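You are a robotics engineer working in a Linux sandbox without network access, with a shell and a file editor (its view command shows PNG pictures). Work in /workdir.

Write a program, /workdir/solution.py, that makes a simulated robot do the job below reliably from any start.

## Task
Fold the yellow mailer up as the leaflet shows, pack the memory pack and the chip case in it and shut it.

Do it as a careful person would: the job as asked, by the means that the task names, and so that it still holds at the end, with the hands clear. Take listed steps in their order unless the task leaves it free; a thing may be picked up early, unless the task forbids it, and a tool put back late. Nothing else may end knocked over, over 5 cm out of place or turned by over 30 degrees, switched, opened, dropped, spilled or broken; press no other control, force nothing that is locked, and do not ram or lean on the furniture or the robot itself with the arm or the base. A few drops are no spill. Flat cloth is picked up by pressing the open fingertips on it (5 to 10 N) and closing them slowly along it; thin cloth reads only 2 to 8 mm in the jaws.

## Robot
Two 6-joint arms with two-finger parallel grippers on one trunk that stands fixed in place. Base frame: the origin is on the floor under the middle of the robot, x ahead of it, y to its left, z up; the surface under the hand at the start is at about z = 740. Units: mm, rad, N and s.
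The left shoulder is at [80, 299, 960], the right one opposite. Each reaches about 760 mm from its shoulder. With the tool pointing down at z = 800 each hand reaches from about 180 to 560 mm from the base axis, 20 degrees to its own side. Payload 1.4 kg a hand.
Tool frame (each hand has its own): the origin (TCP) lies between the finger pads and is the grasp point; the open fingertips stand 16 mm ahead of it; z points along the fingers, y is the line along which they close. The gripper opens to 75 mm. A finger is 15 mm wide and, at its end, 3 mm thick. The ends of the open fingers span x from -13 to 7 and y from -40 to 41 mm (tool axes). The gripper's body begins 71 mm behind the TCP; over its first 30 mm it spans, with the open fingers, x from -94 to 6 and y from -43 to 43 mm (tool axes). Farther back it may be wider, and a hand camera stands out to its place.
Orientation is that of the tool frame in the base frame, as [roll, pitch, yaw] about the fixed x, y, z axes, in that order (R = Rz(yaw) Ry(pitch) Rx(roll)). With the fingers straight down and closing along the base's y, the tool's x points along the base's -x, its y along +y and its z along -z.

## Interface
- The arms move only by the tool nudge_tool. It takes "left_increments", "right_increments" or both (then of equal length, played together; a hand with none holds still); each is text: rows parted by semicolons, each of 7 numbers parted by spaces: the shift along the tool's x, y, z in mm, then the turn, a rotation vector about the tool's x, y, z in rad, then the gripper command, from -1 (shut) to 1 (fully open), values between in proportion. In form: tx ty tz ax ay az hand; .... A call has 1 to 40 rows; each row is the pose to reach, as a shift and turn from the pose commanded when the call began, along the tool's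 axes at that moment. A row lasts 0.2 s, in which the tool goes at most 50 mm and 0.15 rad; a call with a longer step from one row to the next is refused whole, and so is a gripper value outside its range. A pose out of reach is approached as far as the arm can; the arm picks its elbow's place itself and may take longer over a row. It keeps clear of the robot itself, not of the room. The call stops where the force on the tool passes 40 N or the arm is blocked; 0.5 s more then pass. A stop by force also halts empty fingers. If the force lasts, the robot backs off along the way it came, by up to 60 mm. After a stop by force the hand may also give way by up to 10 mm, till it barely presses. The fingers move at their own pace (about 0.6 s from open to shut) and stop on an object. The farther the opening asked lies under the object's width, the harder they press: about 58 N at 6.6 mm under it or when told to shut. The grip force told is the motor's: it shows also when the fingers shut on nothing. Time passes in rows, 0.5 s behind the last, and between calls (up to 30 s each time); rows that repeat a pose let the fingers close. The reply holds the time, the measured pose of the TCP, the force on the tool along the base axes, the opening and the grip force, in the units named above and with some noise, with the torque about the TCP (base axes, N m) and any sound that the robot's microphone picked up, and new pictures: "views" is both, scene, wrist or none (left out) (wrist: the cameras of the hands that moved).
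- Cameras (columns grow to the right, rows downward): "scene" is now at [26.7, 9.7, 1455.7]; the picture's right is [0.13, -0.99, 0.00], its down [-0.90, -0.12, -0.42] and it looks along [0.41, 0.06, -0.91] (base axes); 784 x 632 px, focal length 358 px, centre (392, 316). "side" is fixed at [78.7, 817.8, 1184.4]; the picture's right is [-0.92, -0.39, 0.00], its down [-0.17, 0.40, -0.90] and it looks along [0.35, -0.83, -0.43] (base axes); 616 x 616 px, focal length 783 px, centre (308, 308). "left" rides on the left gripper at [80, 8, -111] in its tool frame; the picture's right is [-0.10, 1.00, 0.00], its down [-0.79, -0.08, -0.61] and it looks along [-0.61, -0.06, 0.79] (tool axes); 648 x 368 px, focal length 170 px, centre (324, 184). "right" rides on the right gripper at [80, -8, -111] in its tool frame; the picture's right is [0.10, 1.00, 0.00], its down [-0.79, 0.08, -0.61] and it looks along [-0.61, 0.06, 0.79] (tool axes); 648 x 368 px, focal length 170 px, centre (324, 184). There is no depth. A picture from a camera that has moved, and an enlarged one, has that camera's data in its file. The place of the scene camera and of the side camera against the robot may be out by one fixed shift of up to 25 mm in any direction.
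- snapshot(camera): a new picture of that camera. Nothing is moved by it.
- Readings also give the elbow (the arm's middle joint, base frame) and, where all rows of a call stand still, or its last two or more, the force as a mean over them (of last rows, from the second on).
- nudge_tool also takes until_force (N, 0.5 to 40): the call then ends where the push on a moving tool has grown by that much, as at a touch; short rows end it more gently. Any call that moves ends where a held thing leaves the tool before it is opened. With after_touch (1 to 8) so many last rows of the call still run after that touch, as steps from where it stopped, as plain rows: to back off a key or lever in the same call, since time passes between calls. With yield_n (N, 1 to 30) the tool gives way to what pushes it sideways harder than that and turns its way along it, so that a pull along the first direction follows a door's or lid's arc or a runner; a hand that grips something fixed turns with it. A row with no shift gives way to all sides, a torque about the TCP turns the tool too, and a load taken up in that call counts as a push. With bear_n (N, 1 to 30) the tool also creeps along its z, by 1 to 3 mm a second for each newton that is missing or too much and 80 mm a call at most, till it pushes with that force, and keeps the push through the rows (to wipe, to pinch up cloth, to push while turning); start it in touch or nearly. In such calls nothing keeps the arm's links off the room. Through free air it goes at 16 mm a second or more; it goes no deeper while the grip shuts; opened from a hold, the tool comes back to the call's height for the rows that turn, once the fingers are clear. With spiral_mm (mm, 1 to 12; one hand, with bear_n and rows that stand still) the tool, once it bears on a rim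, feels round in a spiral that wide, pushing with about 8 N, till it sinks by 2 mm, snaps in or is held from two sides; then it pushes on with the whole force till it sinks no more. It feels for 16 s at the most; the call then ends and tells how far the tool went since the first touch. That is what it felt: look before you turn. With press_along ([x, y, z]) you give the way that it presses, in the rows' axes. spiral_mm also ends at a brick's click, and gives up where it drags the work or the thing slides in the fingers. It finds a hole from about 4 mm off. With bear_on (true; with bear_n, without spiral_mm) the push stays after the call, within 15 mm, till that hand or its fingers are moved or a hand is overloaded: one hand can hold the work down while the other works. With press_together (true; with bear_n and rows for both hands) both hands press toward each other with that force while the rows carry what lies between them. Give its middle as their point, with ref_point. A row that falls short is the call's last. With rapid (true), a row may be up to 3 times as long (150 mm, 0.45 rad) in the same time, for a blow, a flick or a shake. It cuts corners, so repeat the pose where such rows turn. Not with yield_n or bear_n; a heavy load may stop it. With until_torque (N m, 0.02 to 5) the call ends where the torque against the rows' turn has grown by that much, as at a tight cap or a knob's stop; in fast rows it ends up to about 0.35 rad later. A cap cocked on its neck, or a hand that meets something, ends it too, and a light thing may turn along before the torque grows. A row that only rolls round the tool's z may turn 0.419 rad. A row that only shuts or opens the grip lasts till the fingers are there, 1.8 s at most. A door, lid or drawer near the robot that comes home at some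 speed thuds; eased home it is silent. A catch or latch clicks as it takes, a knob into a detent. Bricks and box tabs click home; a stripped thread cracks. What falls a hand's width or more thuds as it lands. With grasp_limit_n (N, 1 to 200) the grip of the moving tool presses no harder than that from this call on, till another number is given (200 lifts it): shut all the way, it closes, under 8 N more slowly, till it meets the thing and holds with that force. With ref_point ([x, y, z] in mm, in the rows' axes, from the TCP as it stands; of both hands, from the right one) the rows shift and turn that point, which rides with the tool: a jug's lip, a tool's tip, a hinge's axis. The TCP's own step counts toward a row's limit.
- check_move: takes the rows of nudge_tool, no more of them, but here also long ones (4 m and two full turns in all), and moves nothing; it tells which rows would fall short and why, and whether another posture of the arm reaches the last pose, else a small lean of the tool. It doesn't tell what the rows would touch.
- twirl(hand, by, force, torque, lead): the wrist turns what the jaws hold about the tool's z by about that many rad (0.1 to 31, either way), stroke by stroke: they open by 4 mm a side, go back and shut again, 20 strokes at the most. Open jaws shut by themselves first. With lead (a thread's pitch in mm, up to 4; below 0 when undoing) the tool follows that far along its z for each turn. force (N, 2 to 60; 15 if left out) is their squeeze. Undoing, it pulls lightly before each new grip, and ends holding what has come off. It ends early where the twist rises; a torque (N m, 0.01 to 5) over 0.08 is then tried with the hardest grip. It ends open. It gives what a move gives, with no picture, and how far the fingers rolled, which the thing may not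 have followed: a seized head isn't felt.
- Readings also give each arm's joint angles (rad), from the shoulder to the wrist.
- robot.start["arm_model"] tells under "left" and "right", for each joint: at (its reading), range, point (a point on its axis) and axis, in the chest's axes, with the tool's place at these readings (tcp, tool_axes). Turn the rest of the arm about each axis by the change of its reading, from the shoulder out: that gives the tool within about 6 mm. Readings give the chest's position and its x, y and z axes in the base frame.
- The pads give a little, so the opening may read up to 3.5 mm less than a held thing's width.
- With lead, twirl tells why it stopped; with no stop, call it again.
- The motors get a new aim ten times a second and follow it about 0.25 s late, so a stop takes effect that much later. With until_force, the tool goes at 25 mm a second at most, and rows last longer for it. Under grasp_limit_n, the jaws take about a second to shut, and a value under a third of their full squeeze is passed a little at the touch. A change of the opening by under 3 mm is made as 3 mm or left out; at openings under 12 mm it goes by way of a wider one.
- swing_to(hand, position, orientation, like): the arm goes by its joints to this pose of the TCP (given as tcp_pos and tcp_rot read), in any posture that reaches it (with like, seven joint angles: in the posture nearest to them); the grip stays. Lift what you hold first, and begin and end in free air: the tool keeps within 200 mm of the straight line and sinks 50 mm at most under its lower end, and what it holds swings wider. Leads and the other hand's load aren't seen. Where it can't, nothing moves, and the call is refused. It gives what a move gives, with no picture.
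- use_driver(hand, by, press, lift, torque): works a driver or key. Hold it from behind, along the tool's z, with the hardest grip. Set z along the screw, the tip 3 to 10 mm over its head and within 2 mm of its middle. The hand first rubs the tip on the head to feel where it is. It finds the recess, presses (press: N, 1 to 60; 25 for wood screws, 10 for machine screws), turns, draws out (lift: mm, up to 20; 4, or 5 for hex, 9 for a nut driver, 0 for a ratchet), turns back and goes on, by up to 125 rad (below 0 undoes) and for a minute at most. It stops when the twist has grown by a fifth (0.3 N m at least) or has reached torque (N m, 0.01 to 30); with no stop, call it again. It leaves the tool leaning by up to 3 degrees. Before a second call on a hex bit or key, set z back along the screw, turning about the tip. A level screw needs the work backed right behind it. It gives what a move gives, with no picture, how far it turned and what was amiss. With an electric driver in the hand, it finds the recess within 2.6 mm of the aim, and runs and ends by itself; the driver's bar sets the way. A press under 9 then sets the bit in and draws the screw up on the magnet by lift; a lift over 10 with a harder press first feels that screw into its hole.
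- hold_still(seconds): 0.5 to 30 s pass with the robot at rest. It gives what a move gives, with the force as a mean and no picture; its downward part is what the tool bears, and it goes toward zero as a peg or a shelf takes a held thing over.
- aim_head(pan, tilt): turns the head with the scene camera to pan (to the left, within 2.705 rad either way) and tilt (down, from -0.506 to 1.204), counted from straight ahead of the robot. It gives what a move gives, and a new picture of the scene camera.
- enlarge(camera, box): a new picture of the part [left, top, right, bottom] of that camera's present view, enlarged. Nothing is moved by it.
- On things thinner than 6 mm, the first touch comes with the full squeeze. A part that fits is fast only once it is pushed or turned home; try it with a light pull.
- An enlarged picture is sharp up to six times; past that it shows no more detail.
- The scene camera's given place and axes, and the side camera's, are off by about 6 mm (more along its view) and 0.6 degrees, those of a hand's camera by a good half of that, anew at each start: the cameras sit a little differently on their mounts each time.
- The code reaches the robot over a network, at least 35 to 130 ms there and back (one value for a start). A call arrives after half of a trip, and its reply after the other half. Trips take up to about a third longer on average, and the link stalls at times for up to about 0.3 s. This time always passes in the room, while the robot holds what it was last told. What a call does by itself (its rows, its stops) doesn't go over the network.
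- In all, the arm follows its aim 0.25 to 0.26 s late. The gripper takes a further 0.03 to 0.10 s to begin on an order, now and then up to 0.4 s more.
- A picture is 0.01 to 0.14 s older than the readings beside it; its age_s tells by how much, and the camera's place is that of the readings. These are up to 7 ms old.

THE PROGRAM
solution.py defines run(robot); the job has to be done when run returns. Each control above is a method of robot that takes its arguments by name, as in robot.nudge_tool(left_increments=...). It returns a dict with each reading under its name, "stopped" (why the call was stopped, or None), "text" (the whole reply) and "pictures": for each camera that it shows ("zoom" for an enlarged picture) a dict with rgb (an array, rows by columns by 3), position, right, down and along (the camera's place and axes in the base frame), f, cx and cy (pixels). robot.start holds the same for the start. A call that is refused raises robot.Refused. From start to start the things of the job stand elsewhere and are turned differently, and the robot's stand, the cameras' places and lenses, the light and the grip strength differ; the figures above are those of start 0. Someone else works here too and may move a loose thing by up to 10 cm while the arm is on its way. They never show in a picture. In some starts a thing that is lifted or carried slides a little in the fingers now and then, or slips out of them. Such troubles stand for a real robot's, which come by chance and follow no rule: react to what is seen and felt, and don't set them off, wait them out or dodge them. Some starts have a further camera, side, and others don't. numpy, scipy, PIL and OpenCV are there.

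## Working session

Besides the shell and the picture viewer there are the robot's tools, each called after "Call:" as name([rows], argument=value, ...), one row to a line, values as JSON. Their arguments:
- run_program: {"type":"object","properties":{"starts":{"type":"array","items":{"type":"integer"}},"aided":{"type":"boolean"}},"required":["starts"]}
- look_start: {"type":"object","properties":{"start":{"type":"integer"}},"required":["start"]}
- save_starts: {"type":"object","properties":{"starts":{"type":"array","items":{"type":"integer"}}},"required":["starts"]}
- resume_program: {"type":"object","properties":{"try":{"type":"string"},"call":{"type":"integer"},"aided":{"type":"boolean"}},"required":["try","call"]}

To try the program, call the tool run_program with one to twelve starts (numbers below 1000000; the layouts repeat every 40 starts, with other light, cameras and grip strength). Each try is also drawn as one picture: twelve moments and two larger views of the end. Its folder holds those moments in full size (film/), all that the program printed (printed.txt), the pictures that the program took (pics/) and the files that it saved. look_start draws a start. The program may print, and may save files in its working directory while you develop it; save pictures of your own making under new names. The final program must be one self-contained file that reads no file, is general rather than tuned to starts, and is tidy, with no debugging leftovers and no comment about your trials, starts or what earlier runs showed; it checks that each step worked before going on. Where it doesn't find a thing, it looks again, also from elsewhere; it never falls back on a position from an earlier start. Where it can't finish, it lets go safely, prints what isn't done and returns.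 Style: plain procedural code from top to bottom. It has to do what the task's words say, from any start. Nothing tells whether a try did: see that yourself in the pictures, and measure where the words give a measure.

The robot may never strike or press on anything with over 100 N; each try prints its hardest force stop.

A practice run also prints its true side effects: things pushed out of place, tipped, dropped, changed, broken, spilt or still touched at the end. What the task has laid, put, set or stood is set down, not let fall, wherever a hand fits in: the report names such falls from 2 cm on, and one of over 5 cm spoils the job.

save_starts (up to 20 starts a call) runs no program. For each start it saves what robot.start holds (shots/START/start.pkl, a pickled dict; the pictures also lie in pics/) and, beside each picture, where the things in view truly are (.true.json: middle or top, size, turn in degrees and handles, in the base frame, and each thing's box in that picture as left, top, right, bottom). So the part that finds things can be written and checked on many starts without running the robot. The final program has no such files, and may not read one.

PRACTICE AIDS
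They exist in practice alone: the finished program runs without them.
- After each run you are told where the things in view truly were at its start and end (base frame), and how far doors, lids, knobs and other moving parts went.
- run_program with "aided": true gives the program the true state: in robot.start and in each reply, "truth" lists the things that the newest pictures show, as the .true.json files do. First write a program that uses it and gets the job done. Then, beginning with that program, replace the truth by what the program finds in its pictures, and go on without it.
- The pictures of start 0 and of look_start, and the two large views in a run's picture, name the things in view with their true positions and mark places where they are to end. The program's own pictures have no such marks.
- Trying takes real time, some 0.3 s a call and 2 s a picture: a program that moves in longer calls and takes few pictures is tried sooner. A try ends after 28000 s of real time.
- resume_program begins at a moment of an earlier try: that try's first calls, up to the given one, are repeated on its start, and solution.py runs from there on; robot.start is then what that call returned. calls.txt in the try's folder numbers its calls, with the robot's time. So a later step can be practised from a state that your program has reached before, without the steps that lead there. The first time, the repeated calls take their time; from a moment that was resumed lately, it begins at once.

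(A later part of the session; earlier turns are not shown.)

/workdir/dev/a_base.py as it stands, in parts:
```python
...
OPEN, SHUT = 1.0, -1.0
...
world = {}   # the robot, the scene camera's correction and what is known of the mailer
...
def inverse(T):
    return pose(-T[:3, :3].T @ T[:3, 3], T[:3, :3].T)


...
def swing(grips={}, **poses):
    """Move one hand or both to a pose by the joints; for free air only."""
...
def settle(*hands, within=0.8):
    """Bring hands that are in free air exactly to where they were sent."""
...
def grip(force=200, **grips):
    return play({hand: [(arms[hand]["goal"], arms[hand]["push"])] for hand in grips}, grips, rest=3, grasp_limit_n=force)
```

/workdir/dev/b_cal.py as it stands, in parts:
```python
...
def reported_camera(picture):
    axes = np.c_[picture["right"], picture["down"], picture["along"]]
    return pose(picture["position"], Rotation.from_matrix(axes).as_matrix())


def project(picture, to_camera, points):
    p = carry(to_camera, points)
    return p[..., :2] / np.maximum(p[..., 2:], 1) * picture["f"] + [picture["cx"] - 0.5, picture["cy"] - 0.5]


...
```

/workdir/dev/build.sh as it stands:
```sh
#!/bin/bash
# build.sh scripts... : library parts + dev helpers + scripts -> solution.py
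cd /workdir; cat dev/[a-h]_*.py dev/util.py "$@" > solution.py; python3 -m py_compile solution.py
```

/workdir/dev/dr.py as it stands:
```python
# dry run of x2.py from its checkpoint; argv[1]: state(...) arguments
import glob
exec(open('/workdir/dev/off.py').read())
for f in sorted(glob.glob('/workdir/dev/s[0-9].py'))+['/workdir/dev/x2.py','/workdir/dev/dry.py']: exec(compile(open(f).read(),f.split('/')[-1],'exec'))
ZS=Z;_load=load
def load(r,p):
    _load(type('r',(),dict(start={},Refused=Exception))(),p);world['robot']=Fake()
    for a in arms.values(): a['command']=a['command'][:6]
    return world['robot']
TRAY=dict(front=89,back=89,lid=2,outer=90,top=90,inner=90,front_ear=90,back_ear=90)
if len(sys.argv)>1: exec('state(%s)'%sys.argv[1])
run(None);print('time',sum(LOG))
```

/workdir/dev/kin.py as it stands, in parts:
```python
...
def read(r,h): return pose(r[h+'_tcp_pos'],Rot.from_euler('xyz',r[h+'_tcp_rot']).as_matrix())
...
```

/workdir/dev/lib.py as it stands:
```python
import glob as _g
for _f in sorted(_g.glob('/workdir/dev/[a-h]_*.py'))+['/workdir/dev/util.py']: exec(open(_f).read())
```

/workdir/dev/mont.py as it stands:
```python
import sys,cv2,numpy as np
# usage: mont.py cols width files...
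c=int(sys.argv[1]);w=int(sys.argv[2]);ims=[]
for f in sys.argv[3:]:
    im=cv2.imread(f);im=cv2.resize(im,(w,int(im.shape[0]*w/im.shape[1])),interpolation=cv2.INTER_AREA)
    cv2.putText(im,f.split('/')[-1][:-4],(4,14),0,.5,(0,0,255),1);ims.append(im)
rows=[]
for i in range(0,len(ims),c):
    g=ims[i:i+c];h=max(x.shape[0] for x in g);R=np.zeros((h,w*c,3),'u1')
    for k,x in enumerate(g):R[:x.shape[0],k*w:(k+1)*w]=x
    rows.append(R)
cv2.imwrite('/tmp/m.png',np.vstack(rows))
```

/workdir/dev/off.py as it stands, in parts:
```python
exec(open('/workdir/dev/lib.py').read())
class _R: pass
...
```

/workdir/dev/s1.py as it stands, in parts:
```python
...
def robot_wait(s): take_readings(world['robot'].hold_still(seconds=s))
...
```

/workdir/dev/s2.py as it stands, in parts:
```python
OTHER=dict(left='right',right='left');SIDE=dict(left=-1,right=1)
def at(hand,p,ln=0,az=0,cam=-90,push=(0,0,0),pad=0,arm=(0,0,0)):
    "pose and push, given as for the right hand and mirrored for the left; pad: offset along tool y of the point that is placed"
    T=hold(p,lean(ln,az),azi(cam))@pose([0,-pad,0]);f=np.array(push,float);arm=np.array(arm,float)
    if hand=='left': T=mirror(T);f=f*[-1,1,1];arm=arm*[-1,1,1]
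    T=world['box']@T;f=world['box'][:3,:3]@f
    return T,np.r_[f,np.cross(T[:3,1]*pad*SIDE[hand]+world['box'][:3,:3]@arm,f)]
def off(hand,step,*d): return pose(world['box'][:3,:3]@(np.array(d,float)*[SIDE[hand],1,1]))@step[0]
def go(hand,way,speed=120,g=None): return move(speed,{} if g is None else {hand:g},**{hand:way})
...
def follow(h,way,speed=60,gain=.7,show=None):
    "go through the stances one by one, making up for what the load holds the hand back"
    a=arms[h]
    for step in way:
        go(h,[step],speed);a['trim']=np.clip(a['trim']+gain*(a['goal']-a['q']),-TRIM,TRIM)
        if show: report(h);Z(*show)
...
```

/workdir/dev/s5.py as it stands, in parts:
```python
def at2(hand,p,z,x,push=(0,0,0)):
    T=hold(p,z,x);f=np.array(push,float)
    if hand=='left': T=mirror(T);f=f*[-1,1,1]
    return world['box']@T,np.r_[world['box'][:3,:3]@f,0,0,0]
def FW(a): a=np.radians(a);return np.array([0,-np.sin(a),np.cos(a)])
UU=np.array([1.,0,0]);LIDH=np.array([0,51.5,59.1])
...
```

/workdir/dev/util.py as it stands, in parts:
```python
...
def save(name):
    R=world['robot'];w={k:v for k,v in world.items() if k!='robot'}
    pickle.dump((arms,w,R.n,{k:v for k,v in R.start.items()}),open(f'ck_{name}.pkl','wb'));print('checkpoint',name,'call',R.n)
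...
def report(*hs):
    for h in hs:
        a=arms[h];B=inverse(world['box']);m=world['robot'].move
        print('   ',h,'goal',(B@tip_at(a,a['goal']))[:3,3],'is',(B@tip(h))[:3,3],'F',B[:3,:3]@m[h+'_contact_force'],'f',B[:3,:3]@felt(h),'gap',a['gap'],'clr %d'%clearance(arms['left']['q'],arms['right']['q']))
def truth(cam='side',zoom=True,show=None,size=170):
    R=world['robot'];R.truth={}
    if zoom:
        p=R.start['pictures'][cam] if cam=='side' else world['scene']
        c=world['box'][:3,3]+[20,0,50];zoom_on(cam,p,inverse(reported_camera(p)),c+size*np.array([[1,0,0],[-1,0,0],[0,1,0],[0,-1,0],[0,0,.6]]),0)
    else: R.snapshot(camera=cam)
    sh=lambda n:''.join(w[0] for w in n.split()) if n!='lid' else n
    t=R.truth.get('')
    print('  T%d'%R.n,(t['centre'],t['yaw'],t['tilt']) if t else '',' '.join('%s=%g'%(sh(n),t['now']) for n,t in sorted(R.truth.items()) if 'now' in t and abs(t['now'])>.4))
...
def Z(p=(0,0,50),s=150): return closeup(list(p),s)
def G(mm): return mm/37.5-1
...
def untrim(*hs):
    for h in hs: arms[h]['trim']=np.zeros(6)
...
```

View /tmp/m.png

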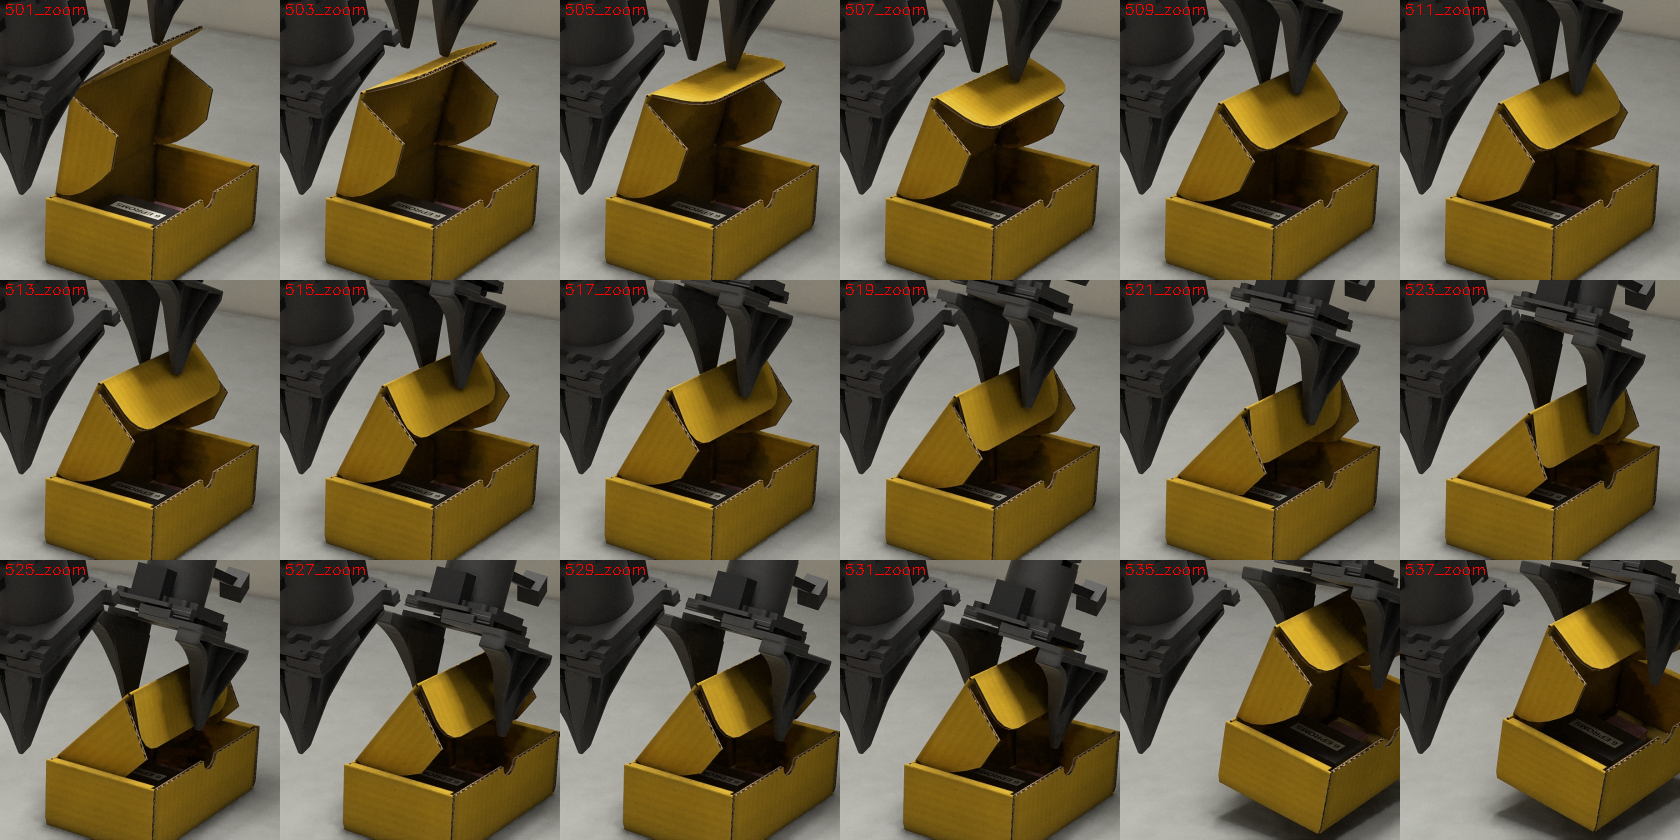

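```bash
cd /workdir
cat >> dev/s5.py <<'E'
def SW(h,N=0): return at(h,[87.5,-38,45],56,-90,-90,(0,0,-N))
def hold_side(h,N=8):
    P=SW(h);swing({h:G(36)},**{h:off(h,P,60,-10,60)});go(h,[off(h,P,0,-14,32)]);settle(h);go(h,[P],50);grip(**{h:G(3)});go(h,[SW(h,N)],40);report(h)
def leave_side(h):
    P=SW(h);go(h,[P],60);grip(**{h:G(24)});go(h,[off(h,P,0,-14,32),off(h,P,110,-10,60)])
def VG(h,lam,tau,r,fb_=0,fl=0,g=None,th=None,u=48,ln=28):
    "open hand astride the tuck crease, leaning th toward the robot; fb_: push on the flap, fl: push on the lid"
    l,t=np.radians([lam,tau]);apex=LIDH+99.8*FW(lam)+1.4/np.cos(t/2)*FW(lam+tau/2-90)
    th=max(0,lam-30) if th is None else th;k=np.radians(lam-th)
    g=g or -r*np.cos(k+t)*(np.tan(k)-np.tan(k+t));b=np.radians(ln)
    return at2(h,apex+r*FW(lam+tau)+u*UU+g/2*FW(th-90)+1.5*FW(th),-(np.cos(b)*FW(th)+np.sin(b)*UU),UU,fb_*FW(lam+tau+90)+fl*FW(lam+90))+(G(g),)
def LP(h,lam,F,th=0,g=75,rho=70,u=48,ln=28):
    b=np.radians(ln);return at2(h,LIDH+rho*FW(lam)-1.4*FW(lam+90)+u*UU-g/2*FW(th-90)+1.5*FW(th),-(np.cos(b)*FW(th)+np.sin(b)*UU),UU,F*FW(lam+90))+(G(g),)
def shut(h):
    C=(0,0,90);o=OTHER[h]
    A=VG(h,5,42,33,g=38);go(h,[off(h,A,30,-10,25),off(h,A,0,0,10)],g=G(38))
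    follow(h,[VG(h,l,t,33,f,fl,38) for l,t,f,fl in((7,50,1,-.7),(11,65,3,-1.2),(15,85,5,-.8),(18,102,5.5,0))]+[VG(h,22,114,33,5.5,1)],show=(C,130));robot_wait(3);save('t')
    follow(h,[VG(h,l,115,32,f,2.6) for l,f in((31,5),(40,4.5),(49,4),(57,4),(64,4),(69,4))],show=(C,130));report(o)
    go(h,[LP(h,69,2.5,25,50),LP(h,70,2.5,10,75)],50);report(h);Z(C,130);leave_side(o);save('u')
    follow(h,[LP(h,80,4)],show=(C,130));untrim(h);go(h,[LP(h,90,8)],40);report(h);Z(C,130);robot_wait(6)
    go(h,[LP(h,90,0),off(h,LP(h,90,0),20,0,60)],50);Z(C,130);robot_wait(20);Z(C,130)
E
cat > dev/x2.py <<'E'
def run(robot):
    robot=load(robot,'077_start3/ck_s.pkl');world['quiet']='lwt rwt low row liw riw lfe rfe lbe rbe fw bw llw rlw'
    hold_side('left');Z();shut('right')
E
python3 dev/dr.py "skip='tuck lid',**{**TRAY,'wing':90,'lid':45,'tuck':65}" && dev/build.sh dev/s[1-5].py dev/x2.py
```

```text
  ! hold_side 82 ['left'] clr 19 base 44 j3 2.56
  ! hold_side 82 ['left'] clr 18 base 47 j3 2.53
  near hold_side 82 {'front': (-2, 16)}
  ! hold_side 82 ['left'] clr 23 base 58 j3 2.53
  near hold_side 82 {'li': (-3, 16), 'lo': (-3, 16), 'front': (-2, 16), 'lt': (-2, 16), 'lfe': (0, 8)}
  ! hold_side 82 ['left'] clr 27 base 28 j3 2.54
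  near hold_side 82 {'li': (-3, 16), 'lo': (-3, 16), 'front': (-2, 16), 'lt': (-2, 16), 'lfe': (0, 8)}
  near shut 98 {'front': (2, 1), 'rw': (3, 46)}
  near leave_side 84 {'li': (-3, 16), 'lo': (-3, 16), 'front': (-2, 16), 'lt': (-2, 16), 'lfe': (0, 8)}
  near leave_side 84 {'front': (-2, 16), 'li': (7, 8), 'lt': (7, 8), 'lo': (7, 1), 'lw': (7, 26)}
  near leave_side 84 {'front': (0, 8), 'li': (7, 1), 'lt': (7, 1), 'lo': (7, 1)}
  near follow 72 {'rw': (-2, 56)}
  near shut 99 {'rw': (-7, 66)}
  near shut 100 {'rw': (-7, 66)}
time 39.0
```

```bash
cd /workdir; cat >> dev/s5.py <<'E'
def VG(h,lam,tau,r,fv=0,fz=0,g=None,th=None,u=15,ln=22):
    "open hand astride the tuck crease, leaning th toward the robot"
    l,t=np.radians([lam,tau]);apex=LIDH+99.8*FW(lam)+1.4/np.cos(t/2)*FW(lam+tau/2-90)
    th=max(0,lam-30) if th is None else th;k=np.radians(lam-th)
    g=g or -r*np.cos(k+t)*(np.tan(k)-np.tan(k+t));b=np.radians(ln)
    return at2(h,apex+r*FW(lam+tau)+u*UU+g/2*FW(th-90)+1.5*FW(th),-(np.cos(b)*FW(th)+np.sin(b)*UU),UU,(0,fv,-fz))+(G(g),)
def LP(h,lam,F,th=0,g=75,rho=70,u=15,ln=22):
    b=np.radians(ln);return at2(h,LIDH+rho*FW(lam)-1.4*FW(lam+90)+u*UU-g/2*FW(th-90)+1.5*FW(th),-(np.cos(b)*FW(th)+np.sin(b)*UU),UU,F*FW(lam+90))+(G(g),)
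def shut2(h):
    C=(0,0,90);untrim(h)
    follow(h,[VG(h,l,116,29,fv,fz) for l,fv,fz in((31,0,5),(40,0,4.5),(49,0,4),(57,0,4),(64,0,4),(69,0,4))],show=(C,130))
    go(h,[LP(h,69,2.5,25,45),LP(h,70,2.5,10,75)],50);report(h);Z(C,130);save('u')
    follow(h,[LP(h,80,4)],show=(C,130));untrim(h);go(h,[LP(h,90,8)],40);report(h);Z(C,130);robot_wait(6)
    go(h,[LP(h,90,0),off(h,LP(h,90,0),20,0,60)],50);Z(C,130);robot_wait(20);Z(C,130)
E
cat > dev/x2.py <<'E'
def run(robot):
    robot=load(robot,'080_start3/ck_t.pkl');world['quiet']='lwt rwt low row liw riw lfe rfe lbe rbe fw bw llw rlw'
    shut2('right')
E
python3 dev/dr.py "skip='tuck lid',**{**TRAY,'wing':90,'lid':45,'tuck':65}" && dev/build.sh dev/s[1-5].py dev/x2.py
```

```text
  near shut2 112 {'front': (5, 1)}
time 15.8
```

Call:
resume_program(try="080_start3", call=455, aided=true)

```text
start 3: the program ran to its end; ended at 717 s after 24 calls; force stops 0; side effects: none; picture: runs/081_start3/film.png
truly, at the start (base frame, mm): yellow mailer middle [456.0, -36.0, 741.0], turned -83.0 degrees; memory pack middle [476.0, 263.0, 748.0], turned 97.0 degrees; yellow mailer inside top [460.0, -35.0, 743.0], turned -83.0 degrees; chip case middle [499.0, -374.0, 748.0], turned 36.0 degrees; yellow mailer left inner wall middle [434.0, 148.0, 741.0], turned to -0.0 degrees (shut 90.0, open 0.0); yellow mailer right inner wall middle [479.0, -220.0, 741.0], turned to -0.0 degrees (shut 90.0, open 0.0)
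truly, at the end (base frame, mm): yellow mailer middle [416.0, 0.0, 741.0], turned -94.0 degrees; chip case middle [424.0, 13.0, 767.0], turned -6.0 degrees; yellow mailer lid middle [416.0, 0.0, 798.0], turned to 91.4 degrees (shut 90.0, open 0.0); yellow mailer right wall top middle [410.0, -88.0, 801.0], turned to 90.4 degrees (shut 90.0, open 0.0); yellow mailer front wall middle [364.0, 4.0, 771.0], turned to 89.2 degrees (shut 90.0, open 0.0); yellow mailer tuck flap middle [367.0, 3.0, 770.0], turned to 88.2 degrees (shut 90.0, open 0.0); yellow mailer right lid wing middle [411.0, -79.0, 777.0], turned to 91.6 degrees (shut 90.0, open 0.0); yellow mailer right inner wall middle [410.0, -84.0, 772.0], turned to 88.9 degrees (shut 90.0, open 0.0); yellow mailer right outer wall middle [409.0, -91.0, 771.0], turned to 89.5 degrees (shut 90.0, open 0.0); yellow mailer back wall middle [466.0, -4.0, 771.0], turned to 91.2 degrees (shut 90.0, open 0.0); yellow mailer left wall top middle [422.0, 87.0, 800.0], turned to 92.0 degrees (shut 90.0, open 0.0); yellow mailer left lid wing middle [422.0, 80.0, 777.0], turned to 89.0 degrees (shut 90.0, open 0.0); yellow mailer left front ear middle [392.0, 89.0, 770.0], turned to 89.4 degrees (shut 90.0, open 0.0); yellow mailer left inner wall middle [421.0, 84.0, 772.0], turned to 87.3 degrees (shut 90.0, open 0.0); yellow mailer left outer wall middle [422.0, 91.0, 771.0], turned to 89.5 degrees (shut 90.0, open 0.0)
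truly, parts that move: yellow mailer left inner wall turns from 90 (shut) to 0 (open) degrees: -0 at the start, -0 to 87.3 on the way, 87.3 at the end; yellow mailer right inner wall turns from 90 (shut) to 0 (open) degrees: -0 at the start, -0 to 88.9 on the way, 88.9 at the end; yellow mailer tuck flap turns from 90 (shut) to 0 (open) degrees: 40.3 at the start, 40.3 to 124.7 on the way, 88.2 at the end; yellow mailer right lid wing turns from 90 (shut) to 0 (open) degrees: 91.7 at the start, 91.6 to 91.7 on the way, 91.6 at the end; yellow mailer lid turns from 90 (shut) to 0 (open) degrees: 5.2 at the start, 5.2 to 91.4 on the way, 91.4 at the end; yellow mailer left lid wing turns from 90 (shut) to 0 (open) degrees: 88.6 at the start, 88.5 to 89 on the way, 89 at the end; yellow mailer right wall top turns from 90 (shut) to 0 (open) degrees: 90.7 at the start, 90.4 to 90.7 on the way, 90.4 at the end; yellow mailer left wall top turns from 90 (shut) to 0 (open) degrees: 92.4 at the start, 92 to 92.4 on the way, 92 at the end
   call 456 ['stopped in row 3 (right hand): the held thing left the tool; the commanded pose is now the measured one']
    right goal [ 15.   -0.6 124.7] is [ 16.9   0.3 125.2] F [-0.5  1.1  3.5] f [-0.2 -0.4 -4.2] gap 28.9 clr 117
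  Z458 lid=26.4 tf=124.7 [413.0, 4.0] -94.0 0
    right goal [ 15.  -10.3 115.8] is [ 16.7 -15.7 112.6] F [-4.3  6.   3.3] f [-0.1  0.2 -3.6] gap 29.1 clr 121
  Z460 lid=42 tf=120.7 [413.0, 4.0] -94.0 0
    right goal [ 15.  -18.4 105.4] is [ 16.6 -23.4 102.1] F [-4.8  5.5  1.9] f [-0.7  1.2 -3.6] gap 29.1 clr 121
  Z462 lid=51.5 tf=119.9 [413.0, 4.0] -94.0 0
    right goal [ 15.  -24.1  95.2] is [ 16.8 -28.6  91.4] F [-5.   4.   1.9] f [-0.5  1.4 -2.7] gap 29.1 clr 126
  Z464 lid=59.9 tf=119.6 [413.0, 4.0] -94.0 0
    right goal [ 15.  -28.   85.7] is [ 16.6 -32.5  81.3] F [0.  0.7 6. ] f [-0.9  2.7 -3.8] gap 29.1 clr 132
  Z466 lid=67.1 tf=119.5 [413.0, 4.0] -94.0 0
    right goal [ 15.  -30.   78.7] is [ 16.3 -33.4  73.8] F [0.1 0.  5.9] f [-0.7  2.7 -3.1] gap 29.1 clr 137
  Z468 lid=72.6 tf=119.2 [414.0, 4.0] -95.0 0
    right goal [ 15.  -51.   79.3] is [ 11.3 -40.6  83.1] F [ 4.8 -4.9  0.1] f [ 0.2 -0.8 -1.2] gap 74.7 clr 124
  Z470 lid=64.6 tf=104.9 [422.0, 6.0] -94.0 0
checkpoint u call 470
    right goal [ 15.  -54.7  74.1] is [  9.2 -38.8  78.3] F [ 3.8 -6.   3. ] f [ 0.2 -0.8 -2.5] gap 74.7 clr 126
  Z472 lid=72.4 tf=102.3 [422.0, 6.0] -94.0 0
    right goal [ 15. -56.  62.] is [ 15.8 -50.4  58.2] F [-2.6  2.3 11.7] f [-0.  -1.1 -7.1] gap 74.5 clr 136
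  Z474 lid=91.4 tf=88.2 [416.0, 0.0] -94.0 0
  Z477 lid=91.4 tf=88.2 [416.0, 0.0] -94.0 0
  Z479 lid=91.4 tf=88.2 [416.0, 0.0] -94.0 0
```

```bash
cd /workdir; python3 dev/mont.py 6 280 runs/081_start3/pics/*_zoom.png
```

```text
(no output)
```

View /tmp/m.png

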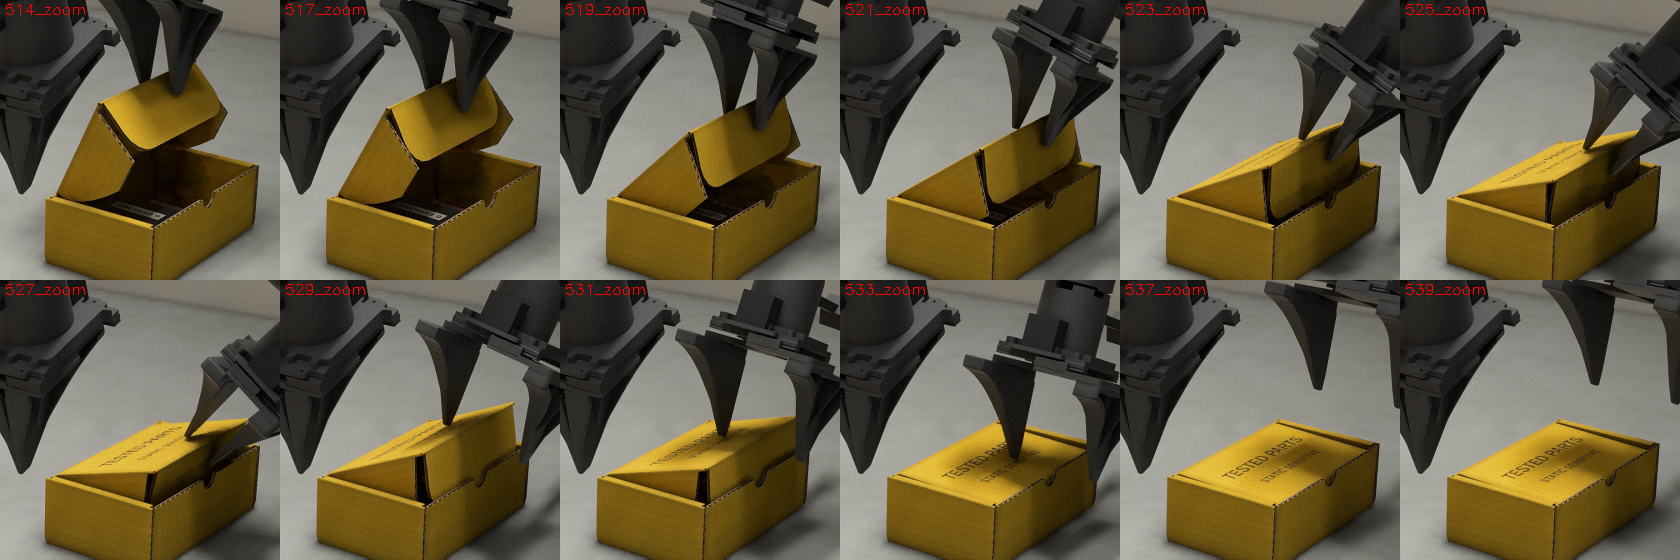

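```bash
cd /workdir
cat dev/vis0.py | head -50; ls shots/0 shots/0/pics; python3 -c "
import json;d=json.load(open('shots/0/pics/000_scene.true.json'));print(type(d));print([ (t['name']) for t in (d if isinstance(d,list) else d['things'])])"
```

```text
from kin import *
import cv2
from scipy.optimize import least_squares
from scipy.ndimage import map_coordinates
HALF=[(10,-110.3),(87.5,-110.3),None,(87.5,-108.3),(109.5,-106.6),(134.4,-92.3),(134.4,-58.6),(130.3,-54.5),None,(134,-52.9),(149.8,-52.9),None,(149.8,-49),(212.9,-45.8),(212.9,-10.5),None,(212.9,10.5),(212.9,45.8),(149.8,49),None,(149.8,52.9),(134,52.9),None,(130.3,54.5),(134.4,58.6),(134.4,92.3),(109.5,106.6),(87.5,108.3),None,(80,112.8),(87.9,114.1),(97.1,118.1),(107.5,126.2),(118,138),(129,154.5),(129,185.4),(80,202.9),None,(74.7,210.4),(74.7,240.6),(72.6,250.2),(63.9,259.3),(53.7,262.2),(0,262.2),None,(81.6,-10.8),(81.6,10.8),(86.2,10.8),(86.2,-10.8),(81.6,-10.8)]
def outline():
    P=[];N=[]
    for a,b in zip(HALF,HALF[1:]):
        if a and b:
            a=np.array(a);b=np.array(b);L=np.linalg.norm(b-a);n=max(1,int(L/4));t=((np.arange(n)+.5)/n)[:,None];d=(b-a)/L
            for s in(1,-1):
                P.append(np.c_[(a+t*(b-a))*[s,1],np.full(n,1.4)]);N.append(np.tile([d[1]*s,-d[0],0],(n,1)))
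    return np.vstack(P),np.vstack(N)
def campose(p): return pose(p['position'],Rot.from_matrix(np.c_[p['right'],p['down'],p['along']]).as_matrix())
def inv(T): return pose(-T[:3,:3].T@T[:3,3],T[:3,:3].T)
def ex(x): return pose(x[:3],Rot.from_rotvec(x[3:6]).as_matrix())
def proj(p,T,P):
    Q=P@T[:3,:3].T+T[:3,3];z=np.maximum(Q[:,2:],1)
    return Q[:,:2]/z*p['f']+[p['cx']-.5,p['cy']-.5]
def yel(p):
    im=p['rgb'].astype('f4');Y=np.minimum(im[...,0],im[...,1]*1.2)-im[...,2]
    return cv2.GaussianBlur(Y,(0,0),.7),im.max(2)
def match(p,Y,V,T,P,N,rg):
    c=proj(p,T,P);t=proj(p,T,P+np.cross(N,[0,0,1])*.1)-c;n=t[:,::-1]*[1,-1];n/=np.linalg.norm(n,axis=1)[:,None]+1e-9;n*=np.sign(np.sum(n*(proj(p,T,P+N*.1)-c),1))[:,None]
    s=np.arange(-rg-1,rg+1.01,.5);q=c[:,None]+s[None,:,None]*n[:,None]
    v=map_coordinates(Y,[q[...,1],q[...,0]],order=1,cval=np.nan);g=v[:,:-4]-v[:,4:];s=s[2:-2]
    ok=np.isfinite(g).all(1);g=np.nan_to_num(g);k=(g*(1-.5*(s/rg)**2)).argmax(1);gm=g[np.arange(len(g)),k];ok&=gm>20
    w=np.clip(g-.6*gm[:,None],0,None)*(abs(s-s[k][:,None])<2.1);d=(w*s).sum(1)/(w.sum(1)+1e-9)
    o=c+d[:,None]*n;out=o+n*6
    ok&=map_coordinates(V,[out[:,1],out[:,0]],order=1)>70
    return o,n,ok
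def pnp(p,T,rgs=(30,20,12,8,4,3,2)):
    P,N=outline();Y,V=yel(p)
    for rg in rgs:
        o,n,ok=match(p,Y,V,T,P,N,rg)
        f=lambda x:np.r_[np.sum((proj(p,ex(x)@T,P[ok])-o[ok])*n[ok],1),x[:3]*rg/30]
        r=least_squares(f,np.zeros(6),loss='cauchy',f_scale=rg/6,x_scale=[1,1,1,.01,.01,.01]);T=ex(r.x)@T
    return T,ok.sum(),np.median(abs(r.fun)),np.sqrt(np.diag(np.linalg.inv(r.jac.T@r.jac)))*.3
def truepose(things):
    L={'left inner wall':(-185.3,0),'right inner wall':(185.3,0),'left outer wall':(-120.5,0),'right outer wall':(120.5,0),'left wall top':(-153.4,0),'right wall top':(153.4,0),'front wall':(0,-80.9),'back wall':(0,81),'left front ear':(-110,-79.7),'right front ear':(110,-79.7),'left back ear':(-110,79.7),'right back ear':(110,79.7),'':(0,0)}
    A=[];B=[]
    for t in things:
        n=t['name'][14:]
        if t['name'].startswith('yellow') and n in L:A.append(complex(*L[n]));B.append(complex(*t['centre'][:2]))
    A=np.array(A);B=np.array(B);r=np.sum((B-B.mean())*np.conj(A-A.mean()));r/=abs(r);c=B.mean()-r*A.mean()
    return ex([c.real,c.imag,741.4,0,0,np.angle(r)])
shots/0:
pics
start.pkl

shots/0/pics:
000_left.json
000_left.png
000_left.true.json
000_right.json
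000_right.png
000_right.true.json
000_scene.json
000_scene.png
000_scene.true.json
000_side.json
000_side.png
000_side.true.json
<class 'dict'>
['yellow mailer', 'memory pack', 'yellow mailer inside', 'chip case', 'yellow mailer left wall top', 'yellow mailer left inner wall', 'yellow mailer left outer wall', 'yellow mailer right front ear', 'yellow mailer right wall top', 'yellow mailer right outer wall', 'yellow mailer right inner wall', 'yellow mailer left front ear', 'yellow mailer left back ear', 'yellow mailer front wall', 'yellow mailer right back ear', 'yellow mailer left lid wing']
```

```bash
cd /workdir; cat > /tmp/t.py <<'E'
exec(open('/workdir/dev/lib.py').read())
import json
ims=[]
for s in range(40):
    st=pickle.load(open(f'shots/{s}/start.pkl','rb'));p=st['pictures']['scene']
    th={t['name']:t for t in json.load(open(f'shots/{s}/pics/000_scene.true.json'))['things']}
    xs,ys=np.arange(900,100,-4.),np.arange(640,-640,-4.)
    g=np.stack(np.broadcast_arrays(xs[:,None],ys,741.),-1);px=project(p,inverse(reported_camera(p)),g).astype('f4')
    im=cv2.remap(p['rgb'],px[...,0],px[...,1],1)[...,::-1].copy()
    for x in(200,300,400,500,600,700): cv2.line(im,(0,int((900-x)/4)),(8,int((900-x)/4)),(0,0,255))
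    cv2.line(im,(160,0),(160,8),(0,0,255))
    cv2.putText(im,str(s),(4,14),0,.5,(0,0,255),1);ims.append(im)
    f=lambda n:'%4d %4d %4d'%(*th[n]['centre'][:2],th[n]['yaw']) if n in th else '      ?       '
    print(s,f('yellow mailer'),'|',f('memory pack'),'|',f('chip case'),'side' in st['pictures'],end='      ' if s%2==0 else '\n')
cv2.imwrite('/tmp/m.png',np.vstack([np.hstack(ims[i:i+5]) for i in range(0,40,5)]))
E
python3 /tmp/t.py
```

```text
0  307  136  -78 |  353  393 -169 |  372 -271  -11 True      1  452  -25 -105 |  460  288 -105 |  495 -321  -20 True
2  308   12  -97 |  394  338   75 |  396 -326   35 True      3  456  -36  -83 |  476  263   97 |  499 -374   36 True
4  399  -60 -147 |  374  265   71 |  356 -342   12 True      5  485   36  -97 |  525  397  123 |  456 -262   20 True
6  474   45  -85 |  464  347   24 |  543 -303   -2 True      7  480 -106  -93 |  490  266  -39 |  469 -394    9 True
8  483  -49  -41 |  510  353   15 |  490 -289  -29 True      9  370  122  -20 |  339  468  114 |  363 -183   24 True
10  461  134 -105 |  483  416  131 |  545 -285   33 True      11  406   34  -41 |  431  364   36 |  380 -243  -17 True
12  407    9  -60 |  459  304  -25 |  418 -345   40 True      13  433 -126  -94 |  420  244   52 |  498 -434  -22 True
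14  349   57  -70 |  398  359   29 |  363 -221   -4 True      15  303  -55 -108 |  362  272  -43 |  440 -395    1 True
16  468   71 -113 |  440  361  160 |  532 -294   12 True      17  456  -45  -84 |  561  355   13 |  529 -325   18 True
18  376   72  -61 |  333  352 -134 |  390 -273   21 True      19  461   -6 -136 |  377  345  116 |  467 -308    4 True
20  488 -157  -56 |  450  270   15 |  481 -391   30 True      21  374  102  -52 |  344  418  -29 |  378 -225    2 True
22  442   57  -95 |  493  360  -93 |  474 -277   13 True      23  489   24  -88 |  475  361 -170 |  508 -269   -2 True
24  408  -35  -71 |  465  350  112 |  400 -305   -8 True      25  339  -38  -89 |  383  314   81 |  333 -324    4 True
26  327  150 -109 |  334  447   77 |  373 -185   -8 True      27  357   89 -107 |  404  425  -83 |  474 -203   35 True
28  391   20  -77 |  348  392  -86 |  412 -278  -31 True      29  355  158 -106 |  277  406   27 |  331 -278    4 True
30  411   12  -91 |  436  406 -146 |  517 -214   15 True      31  380  116  -77 |  376  422  -43 |  448 -167  -14 True
32  401   95  -83 |  462  417  127 |  384 -287   24 True      33  363  -30 -109 |  406  349  -95 |  316 -295    4 True
34  385   20  -72 |  459  361 -173 |  434 -336   37 True      35  319  119    2 |  313  421 -164 |  383 -229    6 True
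36  277    6  -79 |  386  400   76 |  394 -257   27 True      37  312   -5 -109 |  439  298   53 |  354 -337  -24 True
38  509   21 -127 |  450  403   27 |  537 -248  -22 True      39  494  147  -81 |  452  458  111 |  470 -182   14 True
```

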